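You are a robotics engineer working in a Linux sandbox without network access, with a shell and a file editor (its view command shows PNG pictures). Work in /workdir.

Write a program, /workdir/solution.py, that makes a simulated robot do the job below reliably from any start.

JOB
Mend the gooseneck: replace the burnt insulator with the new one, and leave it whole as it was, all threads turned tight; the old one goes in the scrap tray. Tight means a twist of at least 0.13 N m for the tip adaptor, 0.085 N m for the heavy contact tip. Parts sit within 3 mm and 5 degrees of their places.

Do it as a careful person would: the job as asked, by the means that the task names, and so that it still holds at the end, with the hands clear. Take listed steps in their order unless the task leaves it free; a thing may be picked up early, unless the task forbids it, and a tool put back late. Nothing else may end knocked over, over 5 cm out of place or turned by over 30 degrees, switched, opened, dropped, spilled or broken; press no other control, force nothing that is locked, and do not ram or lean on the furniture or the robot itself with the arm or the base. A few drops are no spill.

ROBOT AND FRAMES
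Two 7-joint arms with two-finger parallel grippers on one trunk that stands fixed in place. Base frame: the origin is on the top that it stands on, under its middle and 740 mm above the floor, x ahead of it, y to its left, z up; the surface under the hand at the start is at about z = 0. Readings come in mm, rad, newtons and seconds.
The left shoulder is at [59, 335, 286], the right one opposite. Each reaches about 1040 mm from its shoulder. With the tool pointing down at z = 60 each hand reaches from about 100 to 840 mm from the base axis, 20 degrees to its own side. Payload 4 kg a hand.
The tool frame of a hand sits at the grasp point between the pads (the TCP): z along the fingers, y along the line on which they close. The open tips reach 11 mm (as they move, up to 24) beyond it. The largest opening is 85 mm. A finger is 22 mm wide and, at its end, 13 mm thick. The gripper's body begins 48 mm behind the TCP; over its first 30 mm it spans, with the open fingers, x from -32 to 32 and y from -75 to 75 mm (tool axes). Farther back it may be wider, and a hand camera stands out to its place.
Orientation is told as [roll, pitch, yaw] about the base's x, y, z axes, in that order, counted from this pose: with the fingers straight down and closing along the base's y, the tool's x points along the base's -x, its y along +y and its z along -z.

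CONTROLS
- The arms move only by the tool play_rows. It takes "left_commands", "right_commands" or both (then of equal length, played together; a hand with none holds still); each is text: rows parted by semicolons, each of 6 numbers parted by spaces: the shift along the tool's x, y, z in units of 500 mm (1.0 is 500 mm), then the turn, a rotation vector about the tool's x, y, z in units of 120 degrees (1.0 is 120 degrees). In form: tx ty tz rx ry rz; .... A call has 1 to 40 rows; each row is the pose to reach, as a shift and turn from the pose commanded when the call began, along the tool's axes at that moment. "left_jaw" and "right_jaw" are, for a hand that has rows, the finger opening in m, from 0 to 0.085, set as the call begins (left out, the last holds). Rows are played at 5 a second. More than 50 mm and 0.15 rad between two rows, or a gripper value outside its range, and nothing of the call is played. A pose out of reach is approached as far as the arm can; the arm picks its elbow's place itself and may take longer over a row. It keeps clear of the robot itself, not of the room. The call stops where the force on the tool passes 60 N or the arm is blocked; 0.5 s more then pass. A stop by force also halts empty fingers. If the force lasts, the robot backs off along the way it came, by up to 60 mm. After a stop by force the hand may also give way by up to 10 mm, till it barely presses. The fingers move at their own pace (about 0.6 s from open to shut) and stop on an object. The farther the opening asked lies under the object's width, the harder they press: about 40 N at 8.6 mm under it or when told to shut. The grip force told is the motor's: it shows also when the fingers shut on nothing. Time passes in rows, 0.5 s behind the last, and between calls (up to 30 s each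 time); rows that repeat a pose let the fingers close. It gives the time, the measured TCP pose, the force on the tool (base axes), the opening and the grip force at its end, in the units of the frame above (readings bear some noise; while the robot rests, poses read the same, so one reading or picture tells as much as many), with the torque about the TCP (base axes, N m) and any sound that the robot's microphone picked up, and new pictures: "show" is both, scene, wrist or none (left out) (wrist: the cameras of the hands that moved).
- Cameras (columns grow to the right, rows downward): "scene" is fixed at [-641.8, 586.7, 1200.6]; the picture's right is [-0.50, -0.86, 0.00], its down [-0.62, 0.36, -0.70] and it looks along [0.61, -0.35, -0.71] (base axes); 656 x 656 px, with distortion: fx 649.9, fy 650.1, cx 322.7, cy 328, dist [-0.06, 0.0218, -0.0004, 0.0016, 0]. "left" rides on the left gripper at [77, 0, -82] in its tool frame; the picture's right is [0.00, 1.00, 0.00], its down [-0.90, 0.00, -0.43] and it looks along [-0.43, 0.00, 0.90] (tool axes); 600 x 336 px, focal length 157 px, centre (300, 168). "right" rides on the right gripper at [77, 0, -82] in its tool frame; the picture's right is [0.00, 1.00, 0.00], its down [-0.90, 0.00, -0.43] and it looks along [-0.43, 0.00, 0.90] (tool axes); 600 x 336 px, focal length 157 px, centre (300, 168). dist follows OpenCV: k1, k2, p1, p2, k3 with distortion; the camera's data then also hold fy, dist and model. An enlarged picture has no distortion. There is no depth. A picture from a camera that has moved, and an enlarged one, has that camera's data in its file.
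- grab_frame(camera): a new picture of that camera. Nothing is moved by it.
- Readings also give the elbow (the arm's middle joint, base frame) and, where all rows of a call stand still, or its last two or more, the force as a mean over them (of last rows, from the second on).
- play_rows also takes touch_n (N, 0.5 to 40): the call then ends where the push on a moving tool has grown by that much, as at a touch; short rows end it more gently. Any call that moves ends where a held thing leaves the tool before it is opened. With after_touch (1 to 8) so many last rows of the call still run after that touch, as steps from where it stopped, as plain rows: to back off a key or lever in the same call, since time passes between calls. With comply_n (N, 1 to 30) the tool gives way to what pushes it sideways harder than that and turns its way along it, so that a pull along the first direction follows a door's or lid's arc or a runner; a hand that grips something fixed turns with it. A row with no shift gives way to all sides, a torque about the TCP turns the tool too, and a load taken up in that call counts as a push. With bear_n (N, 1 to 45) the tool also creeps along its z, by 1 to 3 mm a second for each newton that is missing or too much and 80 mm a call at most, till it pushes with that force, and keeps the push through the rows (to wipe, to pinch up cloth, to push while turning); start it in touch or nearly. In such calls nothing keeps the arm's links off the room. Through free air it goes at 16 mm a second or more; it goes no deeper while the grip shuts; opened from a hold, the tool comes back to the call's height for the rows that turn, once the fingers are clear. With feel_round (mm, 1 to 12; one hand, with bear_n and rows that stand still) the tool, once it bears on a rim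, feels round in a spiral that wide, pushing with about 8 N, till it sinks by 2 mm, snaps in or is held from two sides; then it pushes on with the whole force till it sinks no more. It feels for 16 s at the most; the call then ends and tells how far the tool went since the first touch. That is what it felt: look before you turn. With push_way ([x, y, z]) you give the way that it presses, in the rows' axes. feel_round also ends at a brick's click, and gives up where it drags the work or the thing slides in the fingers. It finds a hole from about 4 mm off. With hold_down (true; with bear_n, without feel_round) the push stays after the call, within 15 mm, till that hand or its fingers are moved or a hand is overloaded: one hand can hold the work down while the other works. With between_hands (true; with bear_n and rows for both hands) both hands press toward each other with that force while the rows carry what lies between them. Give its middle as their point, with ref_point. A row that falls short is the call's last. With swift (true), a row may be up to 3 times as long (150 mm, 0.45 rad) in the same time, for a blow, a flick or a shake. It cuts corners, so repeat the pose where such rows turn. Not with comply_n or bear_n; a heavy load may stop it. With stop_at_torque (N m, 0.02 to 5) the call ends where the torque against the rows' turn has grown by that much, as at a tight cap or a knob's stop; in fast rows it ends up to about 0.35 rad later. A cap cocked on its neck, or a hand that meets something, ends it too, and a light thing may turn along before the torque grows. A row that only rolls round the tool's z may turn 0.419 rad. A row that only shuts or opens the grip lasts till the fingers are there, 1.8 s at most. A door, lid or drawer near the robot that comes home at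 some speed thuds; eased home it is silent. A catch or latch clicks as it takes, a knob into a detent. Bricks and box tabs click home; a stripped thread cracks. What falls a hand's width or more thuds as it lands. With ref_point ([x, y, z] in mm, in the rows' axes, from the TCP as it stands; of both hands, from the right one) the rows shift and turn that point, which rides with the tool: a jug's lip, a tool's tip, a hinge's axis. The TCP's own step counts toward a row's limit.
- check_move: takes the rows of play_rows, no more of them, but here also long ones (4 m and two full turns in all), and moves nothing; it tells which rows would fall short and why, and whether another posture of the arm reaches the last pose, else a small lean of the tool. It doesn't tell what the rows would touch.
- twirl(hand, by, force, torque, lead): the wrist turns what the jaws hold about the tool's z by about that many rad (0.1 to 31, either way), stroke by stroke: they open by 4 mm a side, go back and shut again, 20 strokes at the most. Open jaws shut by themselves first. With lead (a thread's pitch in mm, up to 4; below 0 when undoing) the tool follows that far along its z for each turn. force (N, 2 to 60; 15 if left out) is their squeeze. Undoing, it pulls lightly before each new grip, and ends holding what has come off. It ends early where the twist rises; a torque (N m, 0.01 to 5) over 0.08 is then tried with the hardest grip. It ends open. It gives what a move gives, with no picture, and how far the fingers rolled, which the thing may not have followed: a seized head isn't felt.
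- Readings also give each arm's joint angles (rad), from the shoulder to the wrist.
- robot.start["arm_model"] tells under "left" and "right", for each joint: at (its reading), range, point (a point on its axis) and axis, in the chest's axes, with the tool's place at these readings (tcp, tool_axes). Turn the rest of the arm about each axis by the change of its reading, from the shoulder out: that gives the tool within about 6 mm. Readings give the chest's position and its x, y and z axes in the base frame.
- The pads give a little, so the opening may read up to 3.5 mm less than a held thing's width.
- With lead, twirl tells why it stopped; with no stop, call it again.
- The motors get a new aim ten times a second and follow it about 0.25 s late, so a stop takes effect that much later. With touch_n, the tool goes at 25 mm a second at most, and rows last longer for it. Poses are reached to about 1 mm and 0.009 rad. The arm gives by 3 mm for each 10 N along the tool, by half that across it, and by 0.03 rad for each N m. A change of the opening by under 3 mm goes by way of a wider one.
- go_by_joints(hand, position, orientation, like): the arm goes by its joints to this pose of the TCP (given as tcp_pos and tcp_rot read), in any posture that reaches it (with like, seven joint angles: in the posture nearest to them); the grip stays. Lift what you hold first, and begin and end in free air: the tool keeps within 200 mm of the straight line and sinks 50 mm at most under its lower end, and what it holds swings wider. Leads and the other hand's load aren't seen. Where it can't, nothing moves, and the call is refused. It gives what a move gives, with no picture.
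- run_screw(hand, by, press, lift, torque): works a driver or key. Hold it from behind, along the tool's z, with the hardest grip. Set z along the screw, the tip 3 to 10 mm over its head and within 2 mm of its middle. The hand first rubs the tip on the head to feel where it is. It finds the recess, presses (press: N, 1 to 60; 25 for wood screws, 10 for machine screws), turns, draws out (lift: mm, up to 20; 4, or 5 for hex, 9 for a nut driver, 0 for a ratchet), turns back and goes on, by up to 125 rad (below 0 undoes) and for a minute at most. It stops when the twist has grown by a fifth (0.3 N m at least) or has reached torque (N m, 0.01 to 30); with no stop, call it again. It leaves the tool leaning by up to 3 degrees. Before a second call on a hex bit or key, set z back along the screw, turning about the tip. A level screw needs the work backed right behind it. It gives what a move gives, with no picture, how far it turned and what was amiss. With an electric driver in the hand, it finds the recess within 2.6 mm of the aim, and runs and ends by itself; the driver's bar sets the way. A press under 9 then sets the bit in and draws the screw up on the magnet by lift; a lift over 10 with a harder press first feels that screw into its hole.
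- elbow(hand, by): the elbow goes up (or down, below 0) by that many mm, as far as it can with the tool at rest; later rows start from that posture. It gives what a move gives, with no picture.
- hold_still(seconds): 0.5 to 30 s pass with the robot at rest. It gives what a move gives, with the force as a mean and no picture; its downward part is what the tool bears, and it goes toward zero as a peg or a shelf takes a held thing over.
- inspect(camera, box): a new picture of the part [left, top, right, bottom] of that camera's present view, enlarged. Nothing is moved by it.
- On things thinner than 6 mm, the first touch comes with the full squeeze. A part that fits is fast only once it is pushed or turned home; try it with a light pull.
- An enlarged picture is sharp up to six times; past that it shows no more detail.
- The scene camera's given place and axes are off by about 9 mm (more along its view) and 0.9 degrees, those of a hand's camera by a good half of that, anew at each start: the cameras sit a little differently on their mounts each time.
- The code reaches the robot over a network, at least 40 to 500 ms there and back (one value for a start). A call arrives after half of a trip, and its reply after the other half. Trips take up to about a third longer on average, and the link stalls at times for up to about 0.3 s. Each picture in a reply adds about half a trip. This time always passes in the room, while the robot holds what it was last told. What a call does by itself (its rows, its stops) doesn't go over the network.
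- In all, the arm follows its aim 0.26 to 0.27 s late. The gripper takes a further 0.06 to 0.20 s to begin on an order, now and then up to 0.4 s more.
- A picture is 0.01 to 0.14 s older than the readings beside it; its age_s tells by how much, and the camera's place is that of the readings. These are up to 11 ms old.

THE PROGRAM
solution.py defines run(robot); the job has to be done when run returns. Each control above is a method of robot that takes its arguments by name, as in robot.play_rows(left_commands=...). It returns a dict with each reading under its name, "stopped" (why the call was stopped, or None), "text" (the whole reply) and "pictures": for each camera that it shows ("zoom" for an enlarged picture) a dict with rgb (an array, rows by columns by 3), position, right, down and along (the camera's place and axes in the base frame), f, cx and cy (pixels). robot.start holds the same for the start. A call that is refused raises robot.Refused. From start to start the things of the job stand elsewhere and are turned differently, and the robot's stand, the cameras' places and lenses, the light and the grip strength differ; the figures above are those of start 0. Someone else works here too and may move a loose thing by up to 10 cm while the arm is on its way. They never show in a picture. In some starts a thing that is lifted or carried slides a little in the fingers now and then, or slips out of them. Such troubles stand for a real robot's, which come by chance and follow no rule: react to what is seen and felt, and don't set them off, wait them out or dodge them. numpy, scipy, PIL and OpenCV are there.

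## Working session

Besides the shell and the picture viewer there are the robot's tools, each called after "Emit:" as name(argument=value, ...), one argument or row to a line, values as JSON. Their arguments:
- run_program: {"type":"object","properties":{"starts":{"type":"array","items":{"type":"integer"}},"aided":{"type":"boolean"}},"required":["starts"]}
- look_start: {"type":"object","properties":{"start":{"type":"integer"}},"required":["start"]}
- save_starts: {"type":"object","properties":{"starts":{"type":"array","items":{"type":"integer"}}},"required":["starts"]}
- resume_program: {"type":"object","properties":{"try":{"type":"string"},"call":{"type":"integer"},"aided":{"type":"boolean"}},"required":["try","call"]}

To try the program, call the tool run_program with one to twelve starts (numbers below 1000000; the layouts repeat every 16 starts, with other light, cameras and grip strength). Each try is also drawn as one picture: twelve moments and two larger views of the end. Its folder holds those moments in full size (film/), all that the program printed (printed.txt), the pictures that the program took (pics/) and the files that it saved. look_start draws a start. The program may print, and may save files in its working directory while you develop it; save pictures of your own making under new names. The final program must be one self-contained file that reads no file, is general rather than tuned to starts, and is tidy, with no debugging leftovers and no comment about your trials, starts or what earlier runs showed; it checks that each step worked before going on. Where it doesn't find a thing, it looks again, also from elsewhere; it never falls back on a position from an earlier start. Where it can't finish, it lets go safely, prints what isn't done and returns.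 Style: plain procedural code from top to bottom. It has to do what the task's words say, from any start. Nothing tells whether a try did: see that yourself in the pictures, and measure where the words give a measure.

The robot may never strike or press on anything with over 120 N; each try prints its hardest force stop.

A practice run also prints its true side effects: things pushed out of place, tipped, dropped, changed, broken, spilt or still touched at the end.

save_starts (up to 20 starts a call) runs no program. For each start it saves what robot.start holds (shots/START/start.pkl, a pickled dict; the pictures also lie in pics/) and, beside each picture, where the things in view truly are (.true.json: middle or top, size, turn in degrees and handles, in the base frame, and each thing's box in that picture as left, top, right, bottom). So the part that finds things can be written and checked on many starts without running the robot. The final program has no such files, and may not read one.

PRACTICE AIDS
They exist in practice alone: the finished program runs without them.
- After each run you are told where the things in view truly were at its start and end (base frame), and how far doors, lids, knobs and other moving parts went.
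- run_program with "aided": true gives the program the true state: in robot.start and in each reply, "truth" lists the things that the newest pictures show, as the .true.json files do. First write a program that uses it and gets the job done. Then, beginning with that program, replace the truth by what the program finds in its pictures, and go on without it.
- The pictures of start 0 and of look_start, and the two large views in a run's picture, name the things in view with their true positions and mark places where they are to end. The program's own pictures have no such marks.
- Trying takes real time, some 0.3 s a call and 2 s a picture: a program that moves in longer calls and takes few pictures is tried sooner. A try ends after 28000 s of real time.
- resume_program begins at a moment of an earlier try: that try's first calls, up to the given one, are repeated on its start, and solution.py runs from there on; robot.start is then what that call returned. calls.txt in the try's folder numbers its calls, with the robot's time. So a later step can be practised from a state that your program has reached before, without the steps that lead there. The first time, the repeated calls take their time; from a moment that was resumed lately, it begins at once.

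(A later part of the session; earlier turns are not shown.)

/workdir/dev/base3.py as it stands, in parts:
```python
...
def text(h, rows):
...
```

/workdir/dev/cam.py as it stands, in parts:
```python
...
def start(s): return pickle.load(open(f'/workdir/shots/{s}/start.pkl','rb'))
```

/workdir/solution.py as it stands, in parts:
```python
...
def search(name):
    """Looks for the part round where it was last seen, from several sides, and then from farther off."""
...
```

View /workdir/pics/t160.png

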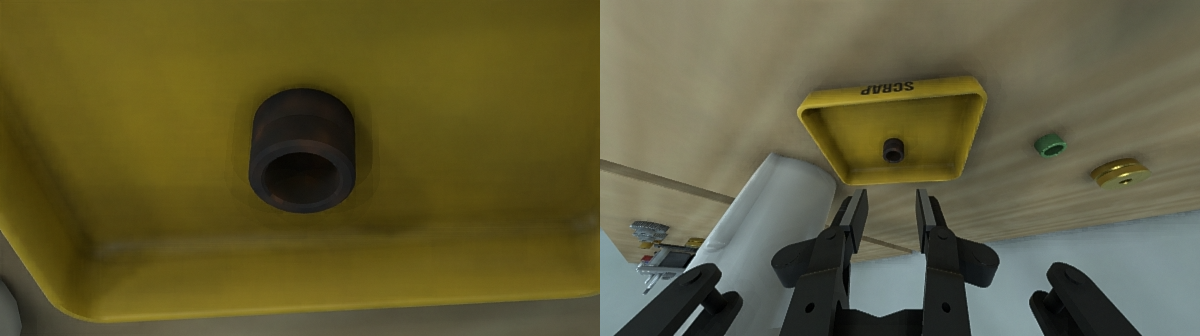

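Emit:
run_program(
  starts=[172,173,174,175,176,177,178,179,180,181,182,183],
)

```text
start 172: the program ran to its end; ended at 541 s after 283 calls; force stops 0; side effects: none; picture: runs/063_start172/film.png
truly, at the start (base frame, mm): insulator middle [308.0, -80.0, 8.0], turned 30.0 degrees; heavy contact tip middle [158.0, -155.0, 182.0], turned 90.0 degrees; push-on nozzle middle [158.0, -155.0, 165.0], turned 90.0 degrees; scrap top [51.0, 172.0, 4.0], turned 110.0 degrees
truly, at the end (base frame, mm): spatter guard middle [158.0, -156.0, 178.0], turned 90.0 degrees; heavy contact tip middle [158.0, -155.0, 182.0], turned 84.0 degrees; push-on nozzle middle [158.0, -155.0, 165.0], turned 91.0 degrees; burnt insulator middle [55.0, 175.0, 12.0], turned 16.0 degrees; scrap top [51.0, 172.0, 4.0], turned 110.0 degrees; scrap tray middle [51.0, 172.0, 13.0], turned 110.0 degrees; inlet guide middle [248.0, 125.0, 20.0], turned 88.0 degrees
The gooseneck is mended.

start 173: the program ran to its end; ended at 782 s after 453 calls; force stops 0; side effects: none; picture: runs/063_start173/film.png
truly, at the start (base frame, mm): insulator middle [241.0, -220.0, 8.0], turned 135.0 degrees; heavy contact tip middle [203.0, -285.0, 182.0], turned -45.0 degrees; push-on nozzle middle [203.0, -285.0, 165.0], turned -45.0 degrees; scrap top [424.0, -359.0, 4.0], turned -40.0 degrees; leaflet middle [251.0, 27.0, 133.0], turned -42.0 degrees; grooved drive roll middle [493.0, -221.0, 10.0], turned -51.0 degrees
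truly, at the end (base frame, mm): insulator middle [203.0, -285.0, 133.0], turned 119.0 degrees; gas diffuser middle [203.0, -285.0, 162.0], turned -90.0 degrees; spatter guard middle [203.0, -286.0, 178.0], turned -28.0 degrees; heavy contact tip middle [203.0, -285.0, 182.0], turned -115.0 degrees; push-on nozzle middle [203.0, -285.0, 165.0], turned 89.0 degrees; burnt insulator middle [425.0, -355.0, 12.0], turned 10.0 degrees; scrap top [424.0, -359.0, 4.0], turned -40.0 degrees; leaflet middle [251.0, 27.0, 133.0], turned -42.0 degrees
Setback: the nozzle slipped out of the fingers
Setback: the nozzle slipped out of the fingers
The gooseneck is mended.

start 174: the program ran to its end; ended at 603 s after 370 calls; force stops 0; side effects: none; picture: runs/063_start174/film.png
truly, at the start (base frame, mm): insulator middle [313.0, -461.0, 8.0], turned -149.0 degrees; heavy contact tip middle [203.0, -285.0, 182.0], turned -45.0 degrees; push-on nozzle middle [203.0, -285.0, 165.0], turned -45.0 degrees; scrap top [433.0, -331.0, 4.0], turned -64.0 degrees; leaflet middle [361.0, 58.0, 133.0], turned -33.0 degrees; inlet guide middle [337.0, -547.0, 20.0], turned -47.0 degrees; grooved drive roll middle [493.0, -221.0, 10.0], turned -51.0 degrees; scrap tray middle [433.0, -331.0, 13.0], turned -64.0 degrees
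truly, at the end (base frame, mm): insulator middle [203.0, -285.0, 133.0], turned -94.0 degrees; gas diffuser middle [203.0, -285.0, 162.0], turned -31.0 degrees; spatter guard middle [203.0, -284.0, 178.0], turned -51.0 degrees; tip adaptor middle [203.0, -285.0, 150.0], turned -31.0 degrees; heavy contact tip middle [203.0, -285.0, 182.0], turned -56.0 degrees; push-on nozzle middle [203.0, -285.0, 165.0], turned -41.0 degrees; burnt insulator middle [443.0, -330.0, 12.0], turned -29.0 degrees; scrap top [433.0, -331.0, 4.0], turned -64.0 degrees; leaflet middle [361.0, 58.0, 133.0], turned -33.0 degrees
Setback: the burnt insulator slipped out of the fingers
The gooseneck is mended.

start 175: the program ran to its end; ended at 562 s after 282 calls; force stops 0; side effects: none; picture: runs/063_start175/film.png
truly, at the start (base frame, mm): insulator middle [195.0, 49.0, 8.0], turned 13.0 degrees; push-on nozzle middle [92.0, 105.0, 165.0], turned -90.0 degrees; scrap top [100.0, -129.0, 4.0], turned 97.0 degrees; leaflet middle [290.0, 414.0, 133.0], turned -90.0 degrees
truly, at the end (base frame, mm): spatter guard middle [93.0, 105.0, 178.0], turned -63.0 degrees; heavy contact tip middle [92.0, 105.0, 182.0], turned -91.0 degrees; push-on nozzle middle [92.0, 105.0, 165.0], turned -90.0 degrees; scrap top [100.0, -129.0, 4.0], turned 97.0 degrees; inlet guide middle [2.0, -175.0, 20.0], turned -92.0 degrees; scrap tray middle [100.0, -129.0, 13.0], turned 97.0 degrees
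The gooseneck is mended.

start 176: the program ran to its end; ended at 1307 s after 857 calls; force stops 0; side effects: none; picture: runs/063_start176/film.png
truly, at the start (base frame, mm): insulator middle [153.0, 58.0, 8.0], turned -95.0 degrees; push-on nozzle middle [42.0, 155.0, 165.0], turned -90.0 degrees; scrap top [82.0, -179.0, 4.0], turned -124.0 degrees; leaflet middle [272.0, 398.0, 133.0], turned -78.0 degrees; grooved drive roll middle [292.0, -5.0, 10.0], turned -96.0 degrees
truly, at the end (base frame, mm): insulator middle [42.0, 155.0, 133.0], turned -100.0 degrees; gas diffuser middle [42.0, 155.0, 162.0], turned -82.0 degrees; spatter guard middle [42.0, 154.0, 178.0], turned 45.0 degrees; tip adaptor middle [42.0, 155.0, 150.0], turned -82.0 degrees; heavy contact tip middle [42.0, 155.0, 182.0], turned -105.0 degrees; push-on nozzle middle [222.0, 148.0, 14.0], turned -145.0 degrees; scrap top [82.0, -179.0, 4.0], turned -124.0 degrees; inlet guide middle [-48.0, -125.0, 20.0], turned -92.0 degrees; scrap tray middle [82.0, -179.0, 13.0], turned -124.0 degrees
Setback: the guard slipped out of the fingers
Setback: the nozzle slipped out of the fingers
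Setback: the nozzle slipped out of the fingers
Setback: no hand can get at the nozzle
Setback: the nozzle is not to be seen
Setback: no hand can get at the nozzle
Setback: the nozzle is not to be seen
Setback: no hand can get at the nozzle
Not done: push on the nozzle.

start 177: the program ran to its end; ended at 630 s after 377 calls; force stops 0; side effects: none; picture: runs/063_start177/film.png
truly, at the start (base frame, mm): insulator middle [190.0, -135.0, 8.0], turned 34.0 degrees; heavy contact tip middle [108.0, -205.0, 182.0], turned 90.0 degrees; push-on nozzle middle [108.0, -205.0, 165.0], turned 90.0 degrees; inlet guide middle [198.0, 75.0, 20.0], turned 88.0 degrees
truly, at the end (base frame, mm): spatter guard middle [108.0, -205.0, 178.0], turned 91.0 degrees; heavy contact tip middle [108.0, -205.0, 182.0], turned 18.0 degrees; push-on nozzle middle [108.0, -205.0, 165.0], turned 90.0 degrees; burnt insulator middle [68.0, 137.0, 12.0], turned 87.0 degrees; scrap top [72.0, 135.0, 4.0], turned 103.0 degrees; scrap tray middle [72.0, 135.0, 13.0], turned 103.0 degrees; inlet guide middle [198.0, 75.0, 20.0], turned 88.0 degrees
The gooseneck is mended.

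start 178: the program ran to its end; ended at 498 s after 288 calls; force stops 0; side effects: none; picture: runs/063_start178/film.png
truly, at the start (base frame, mm): insulator middle [258.0, -178.0, 8.0], turned -85.0 degrees; heavy contact tip middle [158.0, -155.0, 182.0], turned 90.0 degrees; push-on nozzle middle [158.0, -155.0, 165.0], turned 90.0 degrees; scrap top [47.0, 164.0, 4.0], turned 75.0 degrees; inlet guide middle [248.0, 125.0, 20.0], turned 88.0 degrees
truly, at the end (base frame, mm): spatter guard middle [159.0, -155.0, 178.0], turned 77.0 degrees; heavy contact tip middle [158.0, -155.0, 182.0], turned 80.0 degrees; push-on nozzle middle [158.0, -155.0, 165.0], turned 91.0 degrees; burnt insulator middle [47.0, 172.0, 12.0], turned 13.0 degrees; scrap top [47.0, 164.0, 4.0], turned 75.0 degrees; scrap tray middle [47.0, 164.0, 13.0], turned 75.0 degrees; inlet guide middle [248.0, 125.0, 20.0], turned 88.0 degrees
The gooseneck is mended.

start 179: the program ran to its end; ended at 605 s after 369 calls; force stops 0; side effects: none; picture: runs/063_start179/film.png
truly, at the start (base frame, mm): insulator middle [286.0, 198.0, 8.0], turned 152.0 degrees; heavy contact tip middle [210.0, 292.0, 182.0], turned -135.0 degrees; push-on nozzle middle [210.0, 292.0, 165.0], turned -135.0 degrees; scrap top [173.0, 74.0, 4.0], turned -122.0 degrees; grooved drive roll middle [274.0, 2.0, 10.0], turned -141.0 degrees; leaflet middle [565.0, 223.0, 133.0], turned -150.0 degrees; scrap tray middle [173.0, 74.0, 13.0], turned -122.0 degrees
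truly, at the end (base frame, mm): insulator middle [209.0, 292.0, 133.0], turned 81.0 degrees; spatter guard middle [209.0, 292.0, 178.0], turned -180.0 degrees; heavy contact tip middle [210.0, 292.0, 182.0], turned -142.0 degrees; push-on nozzle middle [210.0, 292.0, 165.0], turned 165.0 degrees; burnt insulator middle [180.0, 71.0, 12.0], turned -118.0 degrees; scrap top [173.0, 74.0, 4.0], turned -122.0 degrees
Setback: the guard slipped out of the fingers
The gooseneck is mended.

start 180: the program ran to its end; ended at 529 s after 315 calls; force stops 0; side effects: none; picture: runs/063_start180/film.png
truly, at the start (base frame, mm): insulator middle [203.0, -194.0, 8.0], turned 160.0 degrees; heavy contact tip middle [203.0, -285.0, 182.0], turned -45.0 degrees; push-on nozzle middle [203.0, -285.0, 165.0], turned -45.0 degrees; scrap top [442.0, -482.0, 4.0], turned -56.0 degrees; leaflet middle [319.0, -28.0, 133.0], turned -41.0 degrees; grooved drive roll middle [493.0, -221.0, 10.0], turned -51.0 degrees
truly, at the end (base frame, mm): spatter guard middle [202.0, -285.0, 178.0], turned -166.0 degrees; heavy contact tip middle [203.0, -285.0, 182.0], turned -94.0 degrees; push-on nozzle middle [203.0, -285.0, 165.0], turned -46.0 degrees; burnt insulator middle [446.0, -487.0, 12.0], turned -132.0 degrees; scrap top [442.0, -482.0, 4.0], turned -56.0 degrees; leaflet middle [319.0, -28.0, 133.0], turned -41.0 degrees
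The gooseneck is mended.

start 181: the program ran to its end; ended at 569 s after 308 calls; force stops 0; side effects: none; picture: runs/063_start181/film.png
truly, at the start (base frame, mm): insulator middle [306.0, -204.0, 8.0], turned -3.0 degrees; spatter guard middle [203.0, -285.0, 178.0], turned -45.0 degrees; heavy contact tip middle [203.0, -285.0, 182.0], turned -45.0 degrees; push-on nozzle middle [203.0, -285.0, 165.0], turned -45.0 degrees; scrap top [518.0, -395.0, 4.0], turned -16.0 degrees; leaflet middle [371.0, 20.0, 133.0], turned -40.0 degrees; grooved drive roll middle [493.0, -221.0, 10.0], turned -51.0 degrees; inlet guide middle [337.0, -547.0, 20.0], turned -47.0 degrees
truly, at the end (base frame, mm): spatter guard middle [203.0, -286.0, 178.0], turned -166.0 degrees; heavy contact tip middle [203.0, -285.0, 182.0], turned -110.0 degrees; push-on nozzle middle [203.0, -285.0, 165.0], turned -46.0 degrees; burnt insulator middle [522.0, -408.0, 12.0], turned 14.0 degrees; scrap top [518.0, -395.0, 4.0], turned -16.0 degrees; leaflet middle [371.0, 20.0, 133.0], turned -40.0 degrees
The gooseneck is mended.

start 182: the program ran to its end; ended at 644 s after 378 calls; force stops 0; side effects: none; picture: runs/063_start182/film.png
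truly, at the start (base frame, mm): insulator middle [28.0, -184.0, 8.0], turned -139.0 degrees; heavy contact tip middle [108.0, -205.0, 182.0], turned 90.0 degrees; push-on nozzle middle [108.0, -205.0, 165.0], turned 90.0 degrees; scrap top [86.0, 143.0, 4.0], turned 86.0 degrees; inlet guide middle [198.0, 75.0, 20.0], turned 88.0 degrees
truly, at the end (base frame, mm): spatter guard middle [108.0, -205.0, 178.0], turned 121.0 degrees; heavy contact tip middle [108.0, -205.0, 182.0], turned 98.0 degrees; push-on nozzle middle [108.0, -205.0, 165.0], turned 90.0 degrees; burnt insulator middle [84.0, 144.0, 12.0], turned 31.0 degrees; scrap top [86.0, 143.0, 4.0], turned 86.0 degrees; inlet guide middle [198.0, 75.0, 20.0], turned 88.0 degrees; scrap tray middle [86.0, 143.0, 13.0], turned 86.0 degrees
The gooseneck is mended.

start 183: the program ran to its end; ended at 1716 s after 1151 calls; force stops 0; side effects: none; picture: runs/063_start183/film.png
truly, at the start (base frame, mm): insulator middle [226.0, -198.0, 8.0], turned 55.0 degrees; heavy contact tip middle [203.0, -285.0, 182.0], turned -45.0 degrees; push-on nozzle middle [203.0, -285.0, 165.0], turned -45.0 degrees; scrap top [420.0, -362.0, 4.0], turned -15.0 degrees; leaflet middle [306.0, 50.0, 133.0], turned -39.0 degrees
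truly, at the end (base frame, mm): insulator middle [226.0, -198.0, 8.0], turned 55.0 degrees; gas diffuser middle [203.0, -285.0, 166.0], turned -44.0 degrees; spatter guard middle [329.0, -275.0, 7.0], turned -52.0 degrees; tip adaptor middle [203.0, -285.0, 154.0], turned -44.0 degrees; heavy contact tip middle [-75.0, -155.0, 21.0], turned -65.0 degrees; push-on nozzle middle [183.0, -75.0, 40.0], turned -61.0 degrees; burnt insulator middle [203.0, -285.0, 133.0], turned -45.0 degrees; scrap top [420.0, -362.0, 4.0], turned -15.0 degrees; leaflet middle [306.0, 50.0, 133.0], turned -39.0 degrees
Setback: the head is no longer in the fingers
Setback: the head is not where it was put
Setback: the head is not to be seen
Setback: the head is not to be seen
Setback: the head is not to be seen
Setback: the head is not to be seen
Setback: the head is not to be seen
Not done: unscrew the adaptor with diffuser and tip; put the burnt insulator in the scrap tray; put on the new insulator; set in the adaptor with diffuser and tip; turn the threads tight; put on the spatter guard; push on the nozzle.
```

```bash
cd /workdir && ls runs/063_start183/pics | grep png | head -40 | tr '\n' ' '; echo; sed -n 85,215p runs/063_start183/calls.txt | awk '{printf "%s:%s:%s ", $1,$2,substr($4,1,5)}'; echo; head -c 600 runs/063_start183/calls.txt; ls runs/063_start183
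```

```text
000_left.png 000_right.png 000_scene.png 005_left.png 009_left.png 013_left.png 017_right.png 021_right.png 025_right.png 034_zoom.png 035_left.png 039_zoom.png 040_left.png 044_zoom.png 045_left.png 049_zoom.png 052_zoom.png 063_zoom.png 080_zoom.png 084_zoom.png 100_zoom.png 1023_left.png 1024_zoom.png 1025_zoom.png 1026_zoom.png 1027_zoom.png 1028_zoom.png 1029_zoom.png 1032_left.png 1033_zoom.png 1034_zoom.png 1035_zoom.png 1036_zoom.png 1037_zoom.png 1038_zoom.png 1042_left.png 1043_zoom.png 1044_zoom.png 1046_zoom.png 1047_zoom.png 
85:158.9:check 86:162.5:play_ 87:163.9:play_ 88:169.6:play_ 89:171.0:play_ 90:172.5:play_ 91:174.0:play_ 92:175.7:play_ 93:177.7:play_ 94:178.2:check 95:180.5:play_ 96:181.1:inspe 97:182.0:check 98:183.2:play_ 99:184.7:play_ 100:188.5:play_ 101:190.1:play_ 102:192.0:play_ 103:193.3:play_ 104:195.3:play_ 105:196.7:play_ 106:201.7:play_ 107:203.7:play_ 108:204.9:play_ 109:211.6:play_ 110:213.2:play_ 111:218.9:play_ 112:220.8:play_ 113:222.1:play_ 114:228.4:play_ 115:230.0:play_ 116:235.6:play_ 117:237.4:play_ 118:238.7:play_ 119:244.8:play_ 120:246.4:play_ 121:252.0:play_ 122:253.8:play_ 123:255.0:play_ 124:261.3:play_ 125:262.9:play_ 126:268.6:play_ 127:270.4:play_ 128:271.6:play_ 129:277.6:play_ 130:279.2:play_ 131:284.9:play_ 132:286.7:play_ 133:288.9:play_ 134:290.6:play_ 135:292.1:play_ 136:292.6:check 137:298.6:play_ 138:299.1:grab_ 139:301.4:inspe 140:306.1:inspe 141:311.2:inspe 142:314.6:inspe 143:319.1:inspe 144:322.6:inspe 145:325.5:inspe 146:330.3:inspe 147:331.3:check 148:333.9:play_ 149:334.5:inspe 150:335.4:check 151:336.7:play_ 152:338.3:play_ 153:342.1:play_ 154:343.8:play_ 155:345.5:play_ 156:346.7:play_ 157:348.6:play_ 158:350.3:play_ 159:356.0:play_ 160:357.9:play_ 161:359.1:play_ 162:365.7:play_ 163:367.4:play_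 164:373.1:play_ 165:374.9:play_ 166:376.2:play_ 167:382.3:play_ 168:383.9:play_ 169:389.5:play_ 170:391.5:play_ 171:392.7:play_ 172:399.0:play_ 173:400.4:play_ 174:406.0:play_ 175:407.9:play_ 176:409.1:play_ 177:415.6:play_ 178:417.2:play_ 179:422.9:play_ 180:424.7:play_ 181:425.9:play_ 182:432.1:play_ 183:433.6:play_ 184:439.2:play_ 185:441.1:play_ 186:443.3:play_ 187:444.1:check 188:444.6:check 189:449.7:play_ 190:451.1:play_ 191:457.2:play_ 192:458.6:play_ 193:460.7:play_ 194:461.2:inspe 195:463.0:play_ 196:465.0:play_ 197:465.6:check 198:473.4:play_ 199:473.9:grab_ 200:475.8:inspe 201:479.8:inspe 202:483.9:inspe 203:486.7:inspe 204:490.5:inspe 205:492.5:inspe 206:496.2:elbow 207:496.8:check 208:500.8:play_ 209:501.4:grab_ 210:503.2:inspe 211:506.4:inspe 212:509.7:inspe 213:512.4:inspe 214:516.0:inspe 215:517.7:inspe 
1 0.3 s check_move
2 1.6 s play_rows
3 2.1 s check_move
4 3.7 s play_rows
5 4.3 s grab_frame
6 5.1 s check_move
7 9.4 s play_rows
8 9.9 s grab_frame
9 10.7 s check_move
10 15.0 s play_rows
11 15.5 s grab_frame
12 16.3 s check_move
13 19.1 s play_rows
14 19.6 s grab_frame
15 20.3 s check_move
16 24.5 s play_rows
17 25.1 s grab_frame
18 25.8 s check_move
19 30.1 s play_rows
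20 30.7 s grab_frame
21 40.6 s go_by_joints
22 44.3 s go_by_joints
23 44.8 s check_move
24 49.3 s play_rows
25 49.8 s check_move
26 51.7 s play_rows
27 52.2 s inspect
28 53.4 s grab_frame
29 54.1 s check_move
30 57.4 s play_rcalls.txt
film
film.png
pics
printed.txt
solution.py
```

View /workdir/runs/063_start183/film.png

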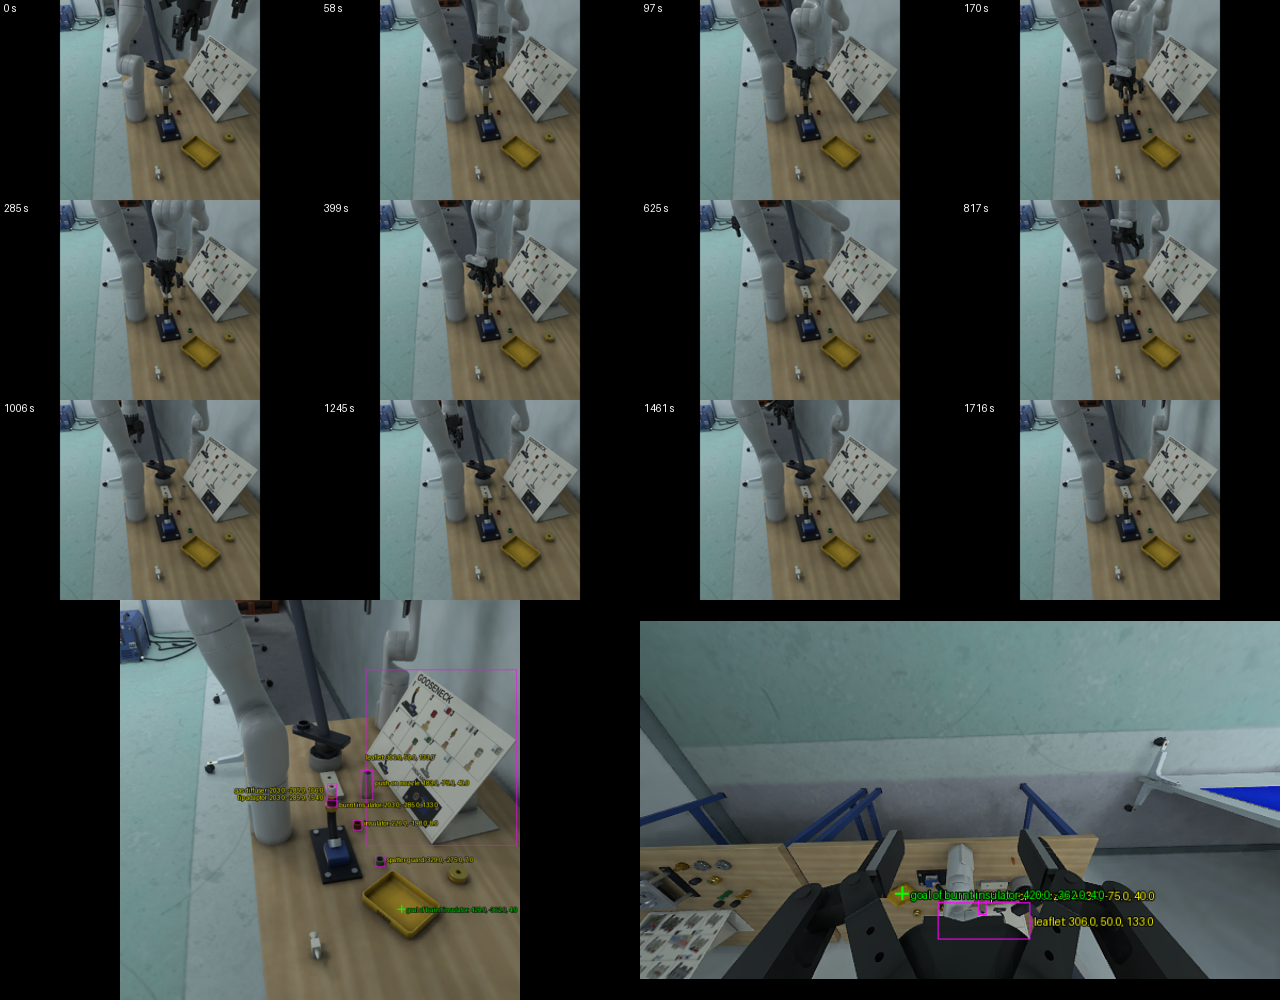

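```bash
cd /workdir && python3 - <<'E'
import glob,os,json
from PIL import Image,ImageDraw
d='runs/063_start183/pics/'
fs=sorted(glob.glob(d+'*.png'),key=lambda p:int(os.path.basename(p).split('_')[0]))
names=[os.path.basename(f) for f in fs]
print(names[18:45])
sel=[n for n in names if 100<=int(n.split('_')[0])<=232]
sel=[n for n in sel if not(158<int(n.split('_')[0])<166 and 0)]
print(sel)
W,H=300,168
s=Image.new('RGB',(W*4,H*((len(sel)+3)//4)))
for i,n in enumerate(sel):
    im=Image.open(d+n).convert('RGB').resize((W,H)); ImageDraw.Draw(im).text((2,2),n,fill=(255,255,0)); s.paste(im,(i%4*W,i//4*H))
s.save('pics/t183.png')
E
awk '/> unscrew/{f=1} f' runs/060_start151/log.txt | head -48 | sed 's/ e-\?[0-9]* W[0-9]* J[^ ]*//' | cut -c1-140
```

```text
['080_zoom.png', '084_zoom.png', '100_zoom.png', '105_zoom.png', '119_zoom.png', '168_left.png', '169_zoom.png', '171_zoom.png', '172_zoom.png', '173_zoom.png', '174_zoom.png', '176_zoom.png', '177_zoom.png', '178_zoom.png', '181_zoom.png', '232_zoom.png', '237_left.png', '239_zoom.png', '240_zoom.png', '241_zoom.png', '242_zoom.png', '243_zoom.png', '244_zoom.png', '249_left.png', '250_zoom.png', '251_zoom.png', '252_zoom.png']
['100_zoom.png', '105_zoom.png', '119_zoom.png', '168_left.png', '169_zoom.png', '171_zoom.png', '172_zoom.png', '173_zoom.png', '174_zoom.png', '176_zoom.png', '177_zoom.png', '178_zoom.png', '181_zoom.png', '232_zoom.png']
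 149.1 #101    > unscrew left
 150.6 #102     . l [ 203.1 -285.5  200.1] [-0.   -0.    1.85] F [0.2, 0.5, 0.1] Mz -0.03 w 11.8 {'touch_n': 4} ['TOUCH']
 151.5 #103     . l [ 203.1 -285.5  200.1] [-0.   -0.    1.85] F [-0.5, 3.3, 1.5] Mz -0.04 w 11.8  
 152.8 #104     . l [ 202.9 -286.8  199.2] [-0.   -0.    1.85] F [-0.3, -0.4, -0.4] Mz 0.02 w 26.1 {'left_jaw': 0.026} 
 153.9 #105     . l [ 203.2 -286.7  199.3] [-0.01 -0.    1.85] F [0.8, 0.4, -1.0] Mz -0.02 w 12.3 {'left_jaw': 0.0} 
 158.6 #106     . l [ 203.1 -283.5  199.7] [-0.    0.01 -1.67] F [1.3, 3.4, -0.4] Mz -0.03 w 12.3  
 160.3 #107     . l [ 203.1 -283.5  199.7] [ 0.    0.01 -1.67] F [0.5, 2.7, 0.9] Mz -0.03 w 12.3 {'touch_n': 4} ['TOUCH']
 161.2 #108     . l [ 203.1 -283.5  199.7] [ 0.    0.01 -1.67] F [1.9, 3.9, 1.5] Mz 0.01 w 12.3  
 167.3 #109     . l [ 203.1 -286.2  200.5] [ 0.   -0.    1.47] F [0.1, -0.2, 0.7] Mz 0.03 w 25.9 {'left_jaw': 0.026} 
 168.4 #110     . l [ 202.9 -286.3  200.3] [ 0.   -0.    1.47] F [-0.9, -0.4, 0.3] Mz 0.0 w 11.9 {'left_jaw': 0.0} 
 173.8 #111     . l [ 203.  -283.9  201. ] [ 0.    0.   -1.67] F [1.2, 2.8, -0.3] Mz -0.05 w 11.9  
 175.3 #112     . l [ 203. -284.  201.] [ 0.    0.   -1.67] F [1.2, 2.3, 0.4] Mz -0.03 w 11.9 {'touch_n': 4} ['TOUCH']
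 176.3 #113     . l [ 203. -284.  201.] [-0.    0.01 -1.67] F [1.0, 5.8, 0.2] Mz 0.01 w 11.9  
 182.6 #114     . l [ 202.3 -285.9  201.1] [-0.    0.    1.46] F [-0.4, 0.1, 0.6] Mz 0.0 w 26.2 {'left_jaw': 0.026} 
 183.9 #115     . l [ 202.7 -285.9  201. ] [-0.    0.    1.46] F [1.4, -0.7, 0.0] Mz 0.02 w 11.8 {'left_jaw': 0.0} 
 189.4 #116     . l [ 203.  -284.1  201.5] [-0.    0.01 -1.67] F [2.6, 5.0, 1.1] Mz -0.03 w 11.8  
 191.0 #117     . l [ 203.  -284.1  201.5] [-0.    0.01 -1.67] F [1.5, 2.6, 0.2] Mz -0.03 w 11.8 {'touch_n': 4} ['TOUCH']
 191.9 #118     . l [ 203.  -284.1  201.5] [-0.    0.   -1.67] F [1.3, 4.7, 0.5] Mz 0.0 w 11.8  
 198.0 #119     . l [ 202.4 -285.3  201.1] [-0.   -0.    1.46] F [-1.6, 1.1, 0.0] Mz 0.02 w 26.0 {'left_jaw': 0.026} 
 199.3 #120     . l [ 202.7 -285.5  201.1] [-0.   -0.    1.47] F [2.6, -0.6, 0.1] Mz 0.01 w 11.9 {'left_jaw': 0.0} 
 204.6 #121     . l [ 202.9 -284.7  202. ] [-0.    0.   -1.68] F [1.4, 2.9, 1.1] Mz -0.03 w 11.9  
 206.1 #122     . l [ 202.9 -284.8  202. ] [-0.    0.   -1.68] F [1.4, 3.2, 0.9] Mz 0.03 w 11.9 {'touch_n': 4} ['TOUCH']
 207.0 #123     . l [ 202.9 -284.8  202. ] [-0.    0.   -1.68] F [0.2, 3.8, -0.1] Mz -0.01 w 11.9  
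 212.7 #124     . l [ 202.7 -285.1  202. ] [-0.   -0.    1.46] F [0.6, -0.8, 0.7] Mz 0.0 w 25.9 {'left_jaw': 0.026} 
 213.8 #125     . l [ 202.7 -285.3  202. ] [-0.   -0.    1.46] F [1.0, 0.4, -0.4] Mz 0.0 w 12.1 {'left_jaw': 0.0} 
 219.2 #126     . l [ 202.9 -284.8  202.7] [-0.    0.   -1.67] F [1.1, 3.9, 0.4] Mz -0.07 w 12.1  
 220.6 #127     . l [ 202.9 -284.8  202.7] [-0.    0.   -1.67] F [0.7, 1.6, -0.3] Mz 0.04 w 12.1 {'touch_n': 4} ['TOUCH']
 221.5 #128     . l [ 202.9 -284.9  202.7] [-0.    0.   -1.68] F [0.6, 3.2, 0.6] Mz 0.0 w 12.1  
 227.2 #129     . l [ 202.2 -285.4  202.8] [-0.    0.    1.46] F [-0.3, -0.6, -1.6] Mz 0.0 w 25.9 {'left_jaw': 0.026} 
 228.5 #130     . l [ 202.7 -285.4  202.7] [-0.01  0.    1.47] F [1.8, -1.0, -0.2] Mz -0.02 w 11.9 {'left_jaw': 0.0} 
 233.8 #131     . l [ 202.7 -285.3  203.4] [-0.    0.01 -1.68] F [0.0, 1.7, 1.3] Mz 0.01 w 11.9  
 235.3 #132     . l [ 202.9 -285.5  207. ] [-0.    0.01 -1.68] F [-0.3, 1.7, -1.6] Mz -0.02 w 11.9 {'touch_n': 4} 
 237.2 #133    . l [ 202.7 -286.   242.6] [-0.    0.   -1.68] F [0.6, -0.1, -0.1] Mz 0.0 w 11.9  
 237.2 #133   > set_down left left
 237.2 #134     . check left hand would fall short: row 6, 7, 8, 9, 10, 11, 12, 13, 14, 15, 16, 17, 18 (row 6: the arm would meet the other 
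 242.6 #136     . l [ -73.4 -152.5  113.5] [-0.    0.   -2.18] F [-0.1, 0.3, -1.2] Mz -0.02 w 11.9  
 242.6 #136    = go left [6] 45 -> [ -75.01 -155.02   69.5     4.11    0.  ]
 243.7 #137     . l [ -75.6 -155.8  113.5] [-0.    0.   -2.18] F [-0.1, 0.5, -1.0] Mz -0.01 w 11.9  
 248.5 #138     . l [ -76.8 -157.    69.5] [-0.    0.   -2.18] F [0.3, -0.5, -0.7] Mz 0.02 w 11.9 {'touch_n': 3} ['TOUCH']
 248.5 #138    = lower left [ -75.01 -155.02   69.5     4.11    0.  ] 16 2.5 -> -0.0
 248.5 #138    > release left [ -75. -155.   -0.    0.    0.]
 249.8 #139     . l [ -76.8 -157.    69.5] [-0.    0.   -2.18] F [-0.1, -0.3, -0.1] Mz 0.03 w 34.0 {'left_jaw': 0.0334} 
 251.5 #140     . l [ -76.7 -157.9  125. ] [-0.    0.   -2.18] F [0.1, 0.2, 0.3] Mz 0.03 w 34.0  
 251.5 #141     = refine _ head _ [2] 1.0 -> 0.57 mid [ -78.  -157.5   52.5] [0. 0.] T(-)
 251.5 #141  > scrap_burnt_insulator
 251.5 #141   > grab burnt insulator left
 251.5 #142     . check left hand would fall short: row 11, 12, 13, 14 (row 11: the arm would meet the other arm; short by 13.0 mm and 0.0 r
 251.5 #143     . check left hand would fall short: row 17 (row 17: joint 6 at its end (1 is at the shoulder); short by 26.0 mm and 0.017 ra
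```

View /workdir/pics/t183.png

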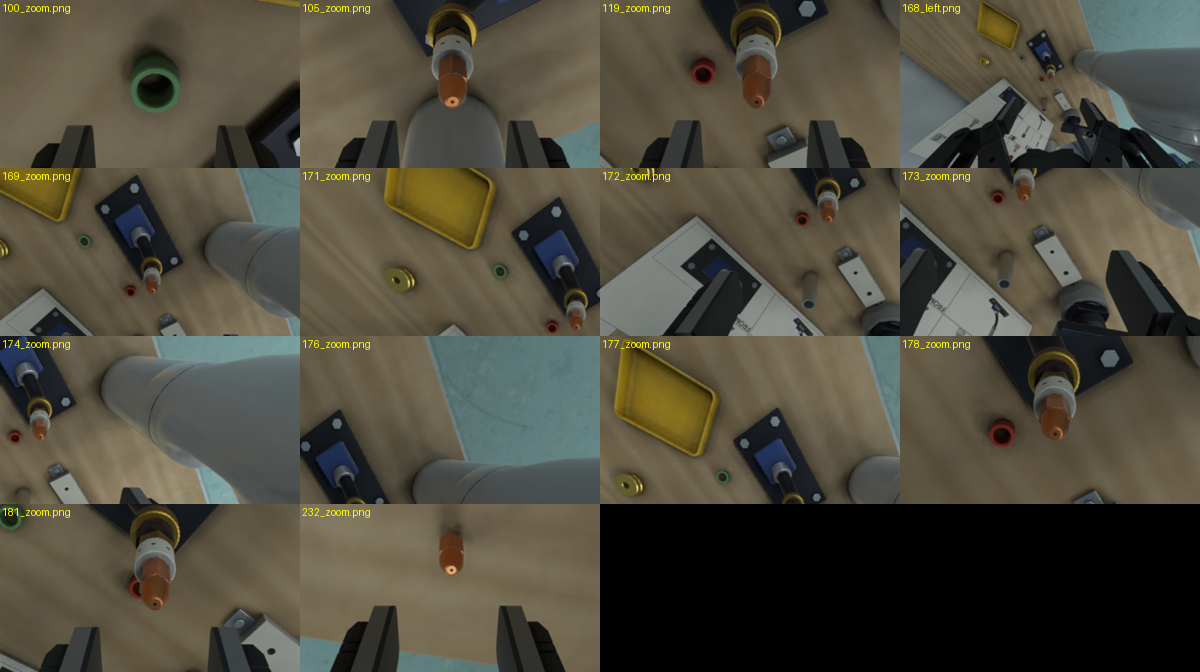

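```bash
cd /workdir && cat > dev/raw.py <<'E'
import numpy as np
def show(r, tag, h='left'):
    print(tag, r[h+'_tcp_pos'], r[h+'_tcp_rot'], 'F', r[h+'_force'], 'M', r[h+'_moment'], 'w', r[h+'_grip_width'], (r.get('stopped') or '')[:70], [l for l in r['text'].split('\n') if 'heard' in l] or '')
def row(up=0, yaw=0):
    return '0 0 %.6f 0 0 %.6f' % (-up/500, -yaw/(2*np.pi/3))
E
cat dev/raw.py - > solution.py <<'E'
def run(robot):
    show(robot.start,'start')
    for i in range(12):
        r = robot.play_rows(left_commands=row(1.5)+';'+row(1.5)); show(r,'up')
E
```

```text
(no output)
```

Emit:
resume_program(
  try="063_start183",
  call=154,
)

```text
start 183: the program ran to its end; ended at 353 s after 12 calls; force stops 0; side effects: tr tip is still touched; picture: runs/064_start183/film.png
truly, at the start (base frame, mm): insulator middle [226.0, -198.0, 8.0], turned 55.0 degrees; heavy contact tip middle [203.0, -285.0, 182.0], turned -45.0 degrees; push-on nozzle middle [203.0, -285.0, 165.0], turned -45.0 degrees; scrap top [420.0, -362.0, 4.0], turned -15.0 degrees; leaflet middle [306.0, 50.0, 133.0], turned -39.0 degrees
truly, at the end (base frame, mm): insulator middle [226.0, -198.0, 8.0], turned 55.0 degrees; gas diffuser middle [205.0, -285.0, 184.0], turned -40.0 degrees; spatter guard middle [330.0, -275.0, 7.0], turned -52.0 degrees; tip adaptor middle [205.0, -285.0, 172.0], turned -40.0 degrees; heavy contact tip middle [205.0, -285.0, 204.0], turned -37.0 degrees; push-on nozzle middle [182.0, -75.0, 40.0], turned -61.0 degrees; burnt insulator middle [203.0, -285.0, 133.0], turned -45.0 degrees; scrap top [420.0, -362.0, 4.0], turned -15.0 degrees; scrap tray middle [420.0, -362.0, 13.0], turned -15.0 degrees; inlet guide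 middle [337.0, -547.0, 20.0], turned -47.0 degrees; grooved drive roll middle [493.0, -221.0, 10.0], turned -51.0 degrees; leaflet middle [306.0, 50.0, 133.0], turned -39.0 degrees
start [203.1, -284.9, 203.5] [0.002, 0.0, 1.464] F [-1.4, 2.1, 0.8] M [0.0, 0.01, 0.02] w 12.1  
up [203.1, -284.9, 203.5] [0.002, 0.0, 1.464] F [-2.4, 0.4, 0.3] M [-0.03, -0.01, -0.06] w 12.1  
up [204.0, -285.3, 206.4] [0.005, 0.001, 1.466] F [-1.8, -0.1, -0.7] M [0.06, 0.16, 0.0] w 11.8  
up [204.2, -285.5, 207.9] [0.007, 0.0, 1.466] F [-2.7, 0.9, -1.0] M [0.03, 0.19, 0.01] w 11.8  
up [205.1, -285.9, 210.3] [-0.004, 0.002, 1.468] F [0.3, -0.8, 1.9] M [-0.05, -0.09, -0.01] w 11.8  
up [206.0, -286.0, 211.3] [0.0, 0.0, 1.468] F [-0.1, 0.1, -1.4] M [0.01, 0.0, -0.02] w 11.8  
up [205.3, -285.1, 213.5] [0.0, 0.002, 1.468] F [-0.2, 0.0, -1.2] M [-0.01, 0.01, 0.04] w 11.8  
up [205.3, -285.2, 213.8] [0.0, 0.002, 1.468] F [-0.6, -0.2, -1.0] M [0.0, 0.02, -0.01] w 11.8  
up [205.1, -284.9, 214.9] [0.0, 0.002, 1.468] F [0.3, -0.3, -0.2] M [0.01, -0.03, 0.0] w 11.8  
up [204.9, -285.1, 216.1] [0.0, 0.002, 1.468] F [-0.1, -0.1, -0.5] M [-0.01, 0.01, 0.05] w 11.8  
up [205.4, -284.9, 218.9] [0.0, 0.002, 1.468] F [0.3, 0.2, -0.7] M [0.0, 0.0, 0.01] w 11.8  
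up [205.3, -285.1, 219.5] [0.0, 0.002, 1.468] F [-0.5, -0.5, -0.7] M [0.03, 0.03, 0.02] w 11.8  
up [205.4, -285.5, 221.7] [0.0, 0.002, 1.468] F [0.3, 0.3, -1.0] M [0.02, -0.01, 0.01] w 11.8
```

```bash
cd /workdir && cat dev/raw.py - > solution.py <<'E'
def run(robot):
    show(robot.start,'start')
    for k in range(3):
        z0 = robot.start['left_tcp_pos'][2] if k == 0 else r['left_tcp_pos'][2]
        r = robot.play_rows(left_commands=';'.join(row(1.25*i) for i in range(1,5)), touch_n=4); show(r,'pull')
        r = robot.play_rows(left_commands=row(z0-r['left_tcp_pos'][2])); show(r,'back')
        if k:
            r = robot.play_rows(left_commands=';'.join(row(0,-np.pi*i/23) for i in range(0,24)), left_jaw=0.026); show(r,'open')
        else:
            r = robot.play_rows(left_commands=row(), left_jaw=0.026); show(r,'open')
        r = robot.play_rows(left_commands=row(), left_jaw=0.0); show(r,'shut')
        for j in range(6):
            r = robot.play_rows(left_commands=';'.join(row(0.025*i,np.pi*i/24) for i in range(1,5))); show(r,'turn')
E
```

```text
(no output)
```

Emit:
resume_program(
  try="063_start183",
  call=154,
)

```text
start 183: the program ran to its end; ended at 396 s after 30 calls; force stops 0; side effects: tr tip is still touched; picture: runs/065_start183/film.png
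truly, at the start (base frame, mm): insulator middle [226.0, -198.0, 8.0], turned 55.0 degrees; heavy contact tip middle [203.0, -285.0, 182.0], turned -45.0 degrees; push-on nozzle middle [203.0, -285.0, 165.0], turned -45.0 degrees; scrap top [420.0, -362.0, 4.0], turned -15.0 degrees; leaflet middle [306.0, 50.0, 133.0], turned -39.0 degrees
truly, at the end (base frame, mm): insulator middle [226.0, -198.0, 8.0], turned 55.0 degrees; gas diffuser middle [203.0, -285.0, 166.0], turned 140.0 degrees; spatter guard middle [330.0, -275.0, 7.0], turned -52.0 degrees; tip adaptor middle [203.0, -285.0, 154.0], turned 140.0 degrees; heavy contact tip middle [203.0, -285.0, 187.0], turned 144.0 degrees; push-on nozzle middle [182.0, -75.0, 40.0], turned -61.0 degrees; burnt insulator middle [203.0, -285.0, 133.0], turned -45.0 degrees; scrap top [420.0, -362.0, 4.0], turned -15.0 degrees; scrap tray middle [420.0, -362.0, 13.0], turned -15.0 degrees; inlet guide middle [337.0, -547.0, 20.0], turned -47.0 degrees; grooved drive roll middle [493.0, -221.0, 10.0], turned -51.0 degrees; leaflet middle [306.0, 50.0, 133.0], turned -39.0 degrees
5] M [0.09, 0.17, -0.02] w 12.1  
turn [203.3, -285.2, 204.2] [-0.004, -0.005, -2.723] F [-2.7, 1.4, 0.7] M [0.0, -0.03, 0.02] w 12.1  
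turn [203.1, -285.2, 204.3] [-0.003, 0.0, -2.197] F [-3.9, 1.3, 1.3] M [-0.08, 0.13, -0.02] w 12.1  
turn [203.1, -285.2, 204.3] [-0.003, 0.002, -1.679] F [-3.9, 0.4, 0.3] M [-0.07, 0.11, -0.02] w 12.1  
pull [203.1, -285.2, 204.3] [-0.005, 0.002, -1.679] F [-3.8, 1.7, -0.1] M [0.03, 0.02, 0.06] w 12.1 stopped in row 4 (left hand): the force on the tool changed by as much 
back [203.2, -285.2, 204.3] [-0.007, 0.002, -1.679] F [-2.6, 0.0, -0.5] M [0.0, 0.01, 0.02] w 12.1  
open [205.0, -285.1, 204.0] [-0.002, -0.001, 1.462] F [0.2, -0.4, -0.9] M [0.02, -0.01, 0.02] w 26.0  
shut [202.8, -285.0, 204.0] [0.003, -0.002, 1.464] F [-2.3, 0.8, 1.3] M [-0.03, 0.06, -0.03] w 12.1  
turn [202.8, -284.9, 204.1] [0.001, -0.003, 1.984] F [-2.5, 0.5, 0.1] M [0.02, 0.05, 0.0] w 12.1  
turn [202.9, -284.9, 204.2] [0.003, -0.003, 2.51] F [-3.2, 0.1, 0.4] M [-0.01, 0.0, 0.0] w 12.1  
turn [203.0, -284.9, 204.2] [0.0, -0.007, 3.035] F [-2.6, 1.5, 0.1] M [0.03, 0.02, 0.04] w 12.1  
turn [202.9, -284.9, 204.3] [-0.003, -0.002, -2.727] F [-2.7, 1.0, 1.0] M [-0.11, 0.11, 0.0] w 12.1  
turn [202.9, -284.8, 204.4] [-0.005, -0.002, -2.202] F [-3.4, 1.7, -0.4] M [-0.07, 0.0, -0.06] w 12.1  
turn [202.9, -284.7, 204.5] [-0.005, -0.002, -1.677] F [-4.6, 1.3, -0.4] M [0.16, 0.1, 0.01] w 12.1  
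pull [203.3, -284.7, 204.5] [-0.006, -0.003, -1.674] F [-3.5, 0.4, 0.4] M [0.04, 0.11, -0.01] w 12.1 stopped in row 3 (left hand): the force on the tool changed by as much 
back [203.2, -285.0, 204.5] [-0.003, 0.002, -1.676] F [-2.5, 1.7, 0.9] M [0.01, 0.14, 0.01] w 12.1  
open [205.0, -285.2, 204.3] [-0.002, 0.0, 1.468] F [-0.1, -0.1, 0.3] M [0.0, 0.01, 0.03] w 25.8  
shut [204.2, -284.8, 204.6] [0.002, 0.002, 1.47] F [-1.9, -0.7, 0.2] M [-0.02, 0.09, 0.01] w 12.1  
turn [204.3, -285.0, 204.6] [0.005, -0.005, 1.992] F [-0.8, 1.6, 0.1] M [0.11, 0.15, -0.01] w 12.1  
turn [204.2, -285.2, 204.6] [0.002, -0.007, 2.517] F [-1.9, 1.5, 0.0] M [0.08, 0.16, -0.01] w 12.1  
turn [204.0, -284.8, 204.6] [0.0, -0.005, 3.035] F [-3.6, -0.4, 0.3] M [0.03, 0.15, -0.02] w 12.1  
turn [204.0, -284.9, 204.5] [-0.002, -0.004, -2.717] F [-3.1, 1.3, 0.9] M [0.11, 0.11, -0.01] w 12.1  
turn [203.7, -284.8, 204.5] [-0.002, -0.001, -2.194] F [-1.8, 3.2, 0.5] M [0.12, 0.12, 0.02] w 12.1  
turn [203.5, -284.9, 204.6] [-0.003, 0.002, -1.676] F [-3.5, 1.6, 0.0] M [0.1, 0.2, -0.03] w 12.1
```

```bash
cd /workdir && python3 - <<'E'
import glob,re,collections
import numpy as np
out=[]
for f in sorted(glob.glob('runs/0[4-6]*/log.txt')):
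    L=open(f).read().split('\n')
    for i,l in enumerate(L):
        if '> unscrew' in l:
            tot=0;n=0;prev=None;shut=False;side=[];zs=[]
            for m in L[i+1:]:
                g=re.search(r'\. [lr] \[(.*?)\] \[(.*?)\] F \[(.*?)\]',m)
                if not g:
                    if 'check' in m: continue
                    break
                p=np.array(g[1].split(),float); y=float(g[2].split()[2]); F=np.array(g[3].split(','),float)
                if shut:
                    tot+=(y-prev+0.5)%(2*np.pi)-0.5; n+=1; side.append(np.hypot(*F[:2])); zs.append(p[2])
                shut="_jaw': 0.0}" in m; prev=y
            if n: out.append((f[5:-8],n,round(tot/2/np.pi,2),round(max(side),1),round(side[-1],1),round(zs[-1],1)))
print(len(out)); print(sorted(collections.Counter((o[1],round(o[2],1)) for o in out).items()))
print('side last',np.percentile([o[4] for o in out],[10,50,90,100]),'max',np.percentile([o[3] for o in out],[10,50,90,100]))
print([o for o in out if o[2]>3.3 or o[2]<2.85])
E
cat dev/raw.py - > solution.py <<'E'
def run(robot):
    show(robot.start,'start')
    r = robot.play_rows(left_commands=';'.join(row(1.25*i) for i in range(1,5)), touch_n=4); show(r,'pull')
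    for i in range(6):
        r = robot.play_rows(left_commands=row(4)); show(r,'up')
E
```

```text
74
[((1, 0.5), 2), ((3, 1.5), 1), ((6, 2.9), 25), ((6, 3.0), 33), ((18, 3.0), 13)]
side last [0.7  2.3  3.67 6.2 ] max [ 3.53  4.6   6.6  11.9 ]
[('043_start10', 1, 0.5, np.float64(3.5), np.float64(3.5), np.float64(204.2)), ('046_start7', 1, 0.5, np.float64(2.7), np.float64(2.7), np.float64(204.3)), ('047_start3', 3, 1.5, np.float64(4.0), np.float64(3.1), np.float64(204.1))]
```

Emit:
resume_program(
  try="063_start183",
  call=131,
)

```text
start 183: the program ran to its end; ended at 286 s after 7 calls; force stops 0; side effects: none; picture: runs/066_start183/film.png
truly, at the start (base frame, mm): insulator middle [226.0, -198.0, 8.0], turned 55.0 degrees; heavy contact tip middle [203.0, -285.0, 182.0], turned -45.0 degrees; push-on nozzle middle [203.0, -285.0, 165.0], turned -45.0 degrees; scrap top [420.0, -362.0, 4.0], turned -15.0 degrees; leaflet middle [306.0, 50.0, 133.0], turned -39.0 degrees
truly, at the end (base frame, mm): insulator middle [226.0, -198.0, 8.0], turned 55.0 degrees; gas diffuser middle [203.0, -285.0, 166.0], turned -47.0 degrees; spatter guard middle [330.0, -275.0, 7.0], turned -52.0 degrees; tip adaptor middle [203.0, -285.0, 154.0], turned -47.0 degrees; heavy contact tip middle [203.0, -285.0, 186.0], turned -46.0 degrees; push-on nozzle middle [182.0, -75.0, 40.0], turned -61.0 degrees; burnt insulator middle [203.0, -285.0, 133.0], turned -45.0 degrees; scrap top [420.0, -362.0, 4.0], turned -15.0 degrees; scrap tray middle [420.0, -362.0, 13.0], turned -15.0 degrees; inlet guide middle [337.0, -547.0, 20.0], turned -47.0 degrees; grooved drive roll middle [493.0, -221.0, 10.0], turned -51.0 degrees; leaflet middle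 [306.0, 50.0, 133.0], turned -39.0 degrees
start [203.7, -284.8, 204.2] [-0.005, -0.002, -1.674] F [-1.0, 2.5, 2.3] M [0.06, 0.09, 0.03] w 12.0  
pull [203.7, -284.6, 207.8] [-0.005, -0.002, -1.677] F [-1.1, -0.3, 0.0] M [-0.01, 0.05, -0.04] w 12.0  
up [204.0, -285.1, 213.0] [-0.002, -0.002, -1.677] F [0.8, 0.4, -0.8] M [-0.02, -0.04, 0.04] w 12.0  
up [204.3, -284.7, 217.5] [-0.003, -0.002, -1.677] F [-0.2, 0.1, -0.5] M [0.0, -0.01, -0.01] w 12.0  
up [204.7, -284.6, 221.5] [-0.003, -0.004, -1.677] F [-0.1, -0.3, -0.8] M [0.03, -0.03, -0.02] w 12.0  
up [203.4, -285.0, 225.8] [-0.003, -0.002, -1.677] F [-1.7, 0.9, 0.6] M [-0.01, 0.2, -0.01] w 8.7  
up [203.8, -285.5, 230.3] [-0.003, -0.004, -1.677] F [-1.4, -0.6, 1.6] M [0.02, 0.03, 0.02] w 0.0  
up [205.4, -284.5, 232.4] [-0.003, -0.002, -1.677] F [0.1, -0.3, -0.2] M [0.03, 0.01, -0.02] w 0.0 stopped in row 1 (left hand): the held thing left the tool; the comman
```

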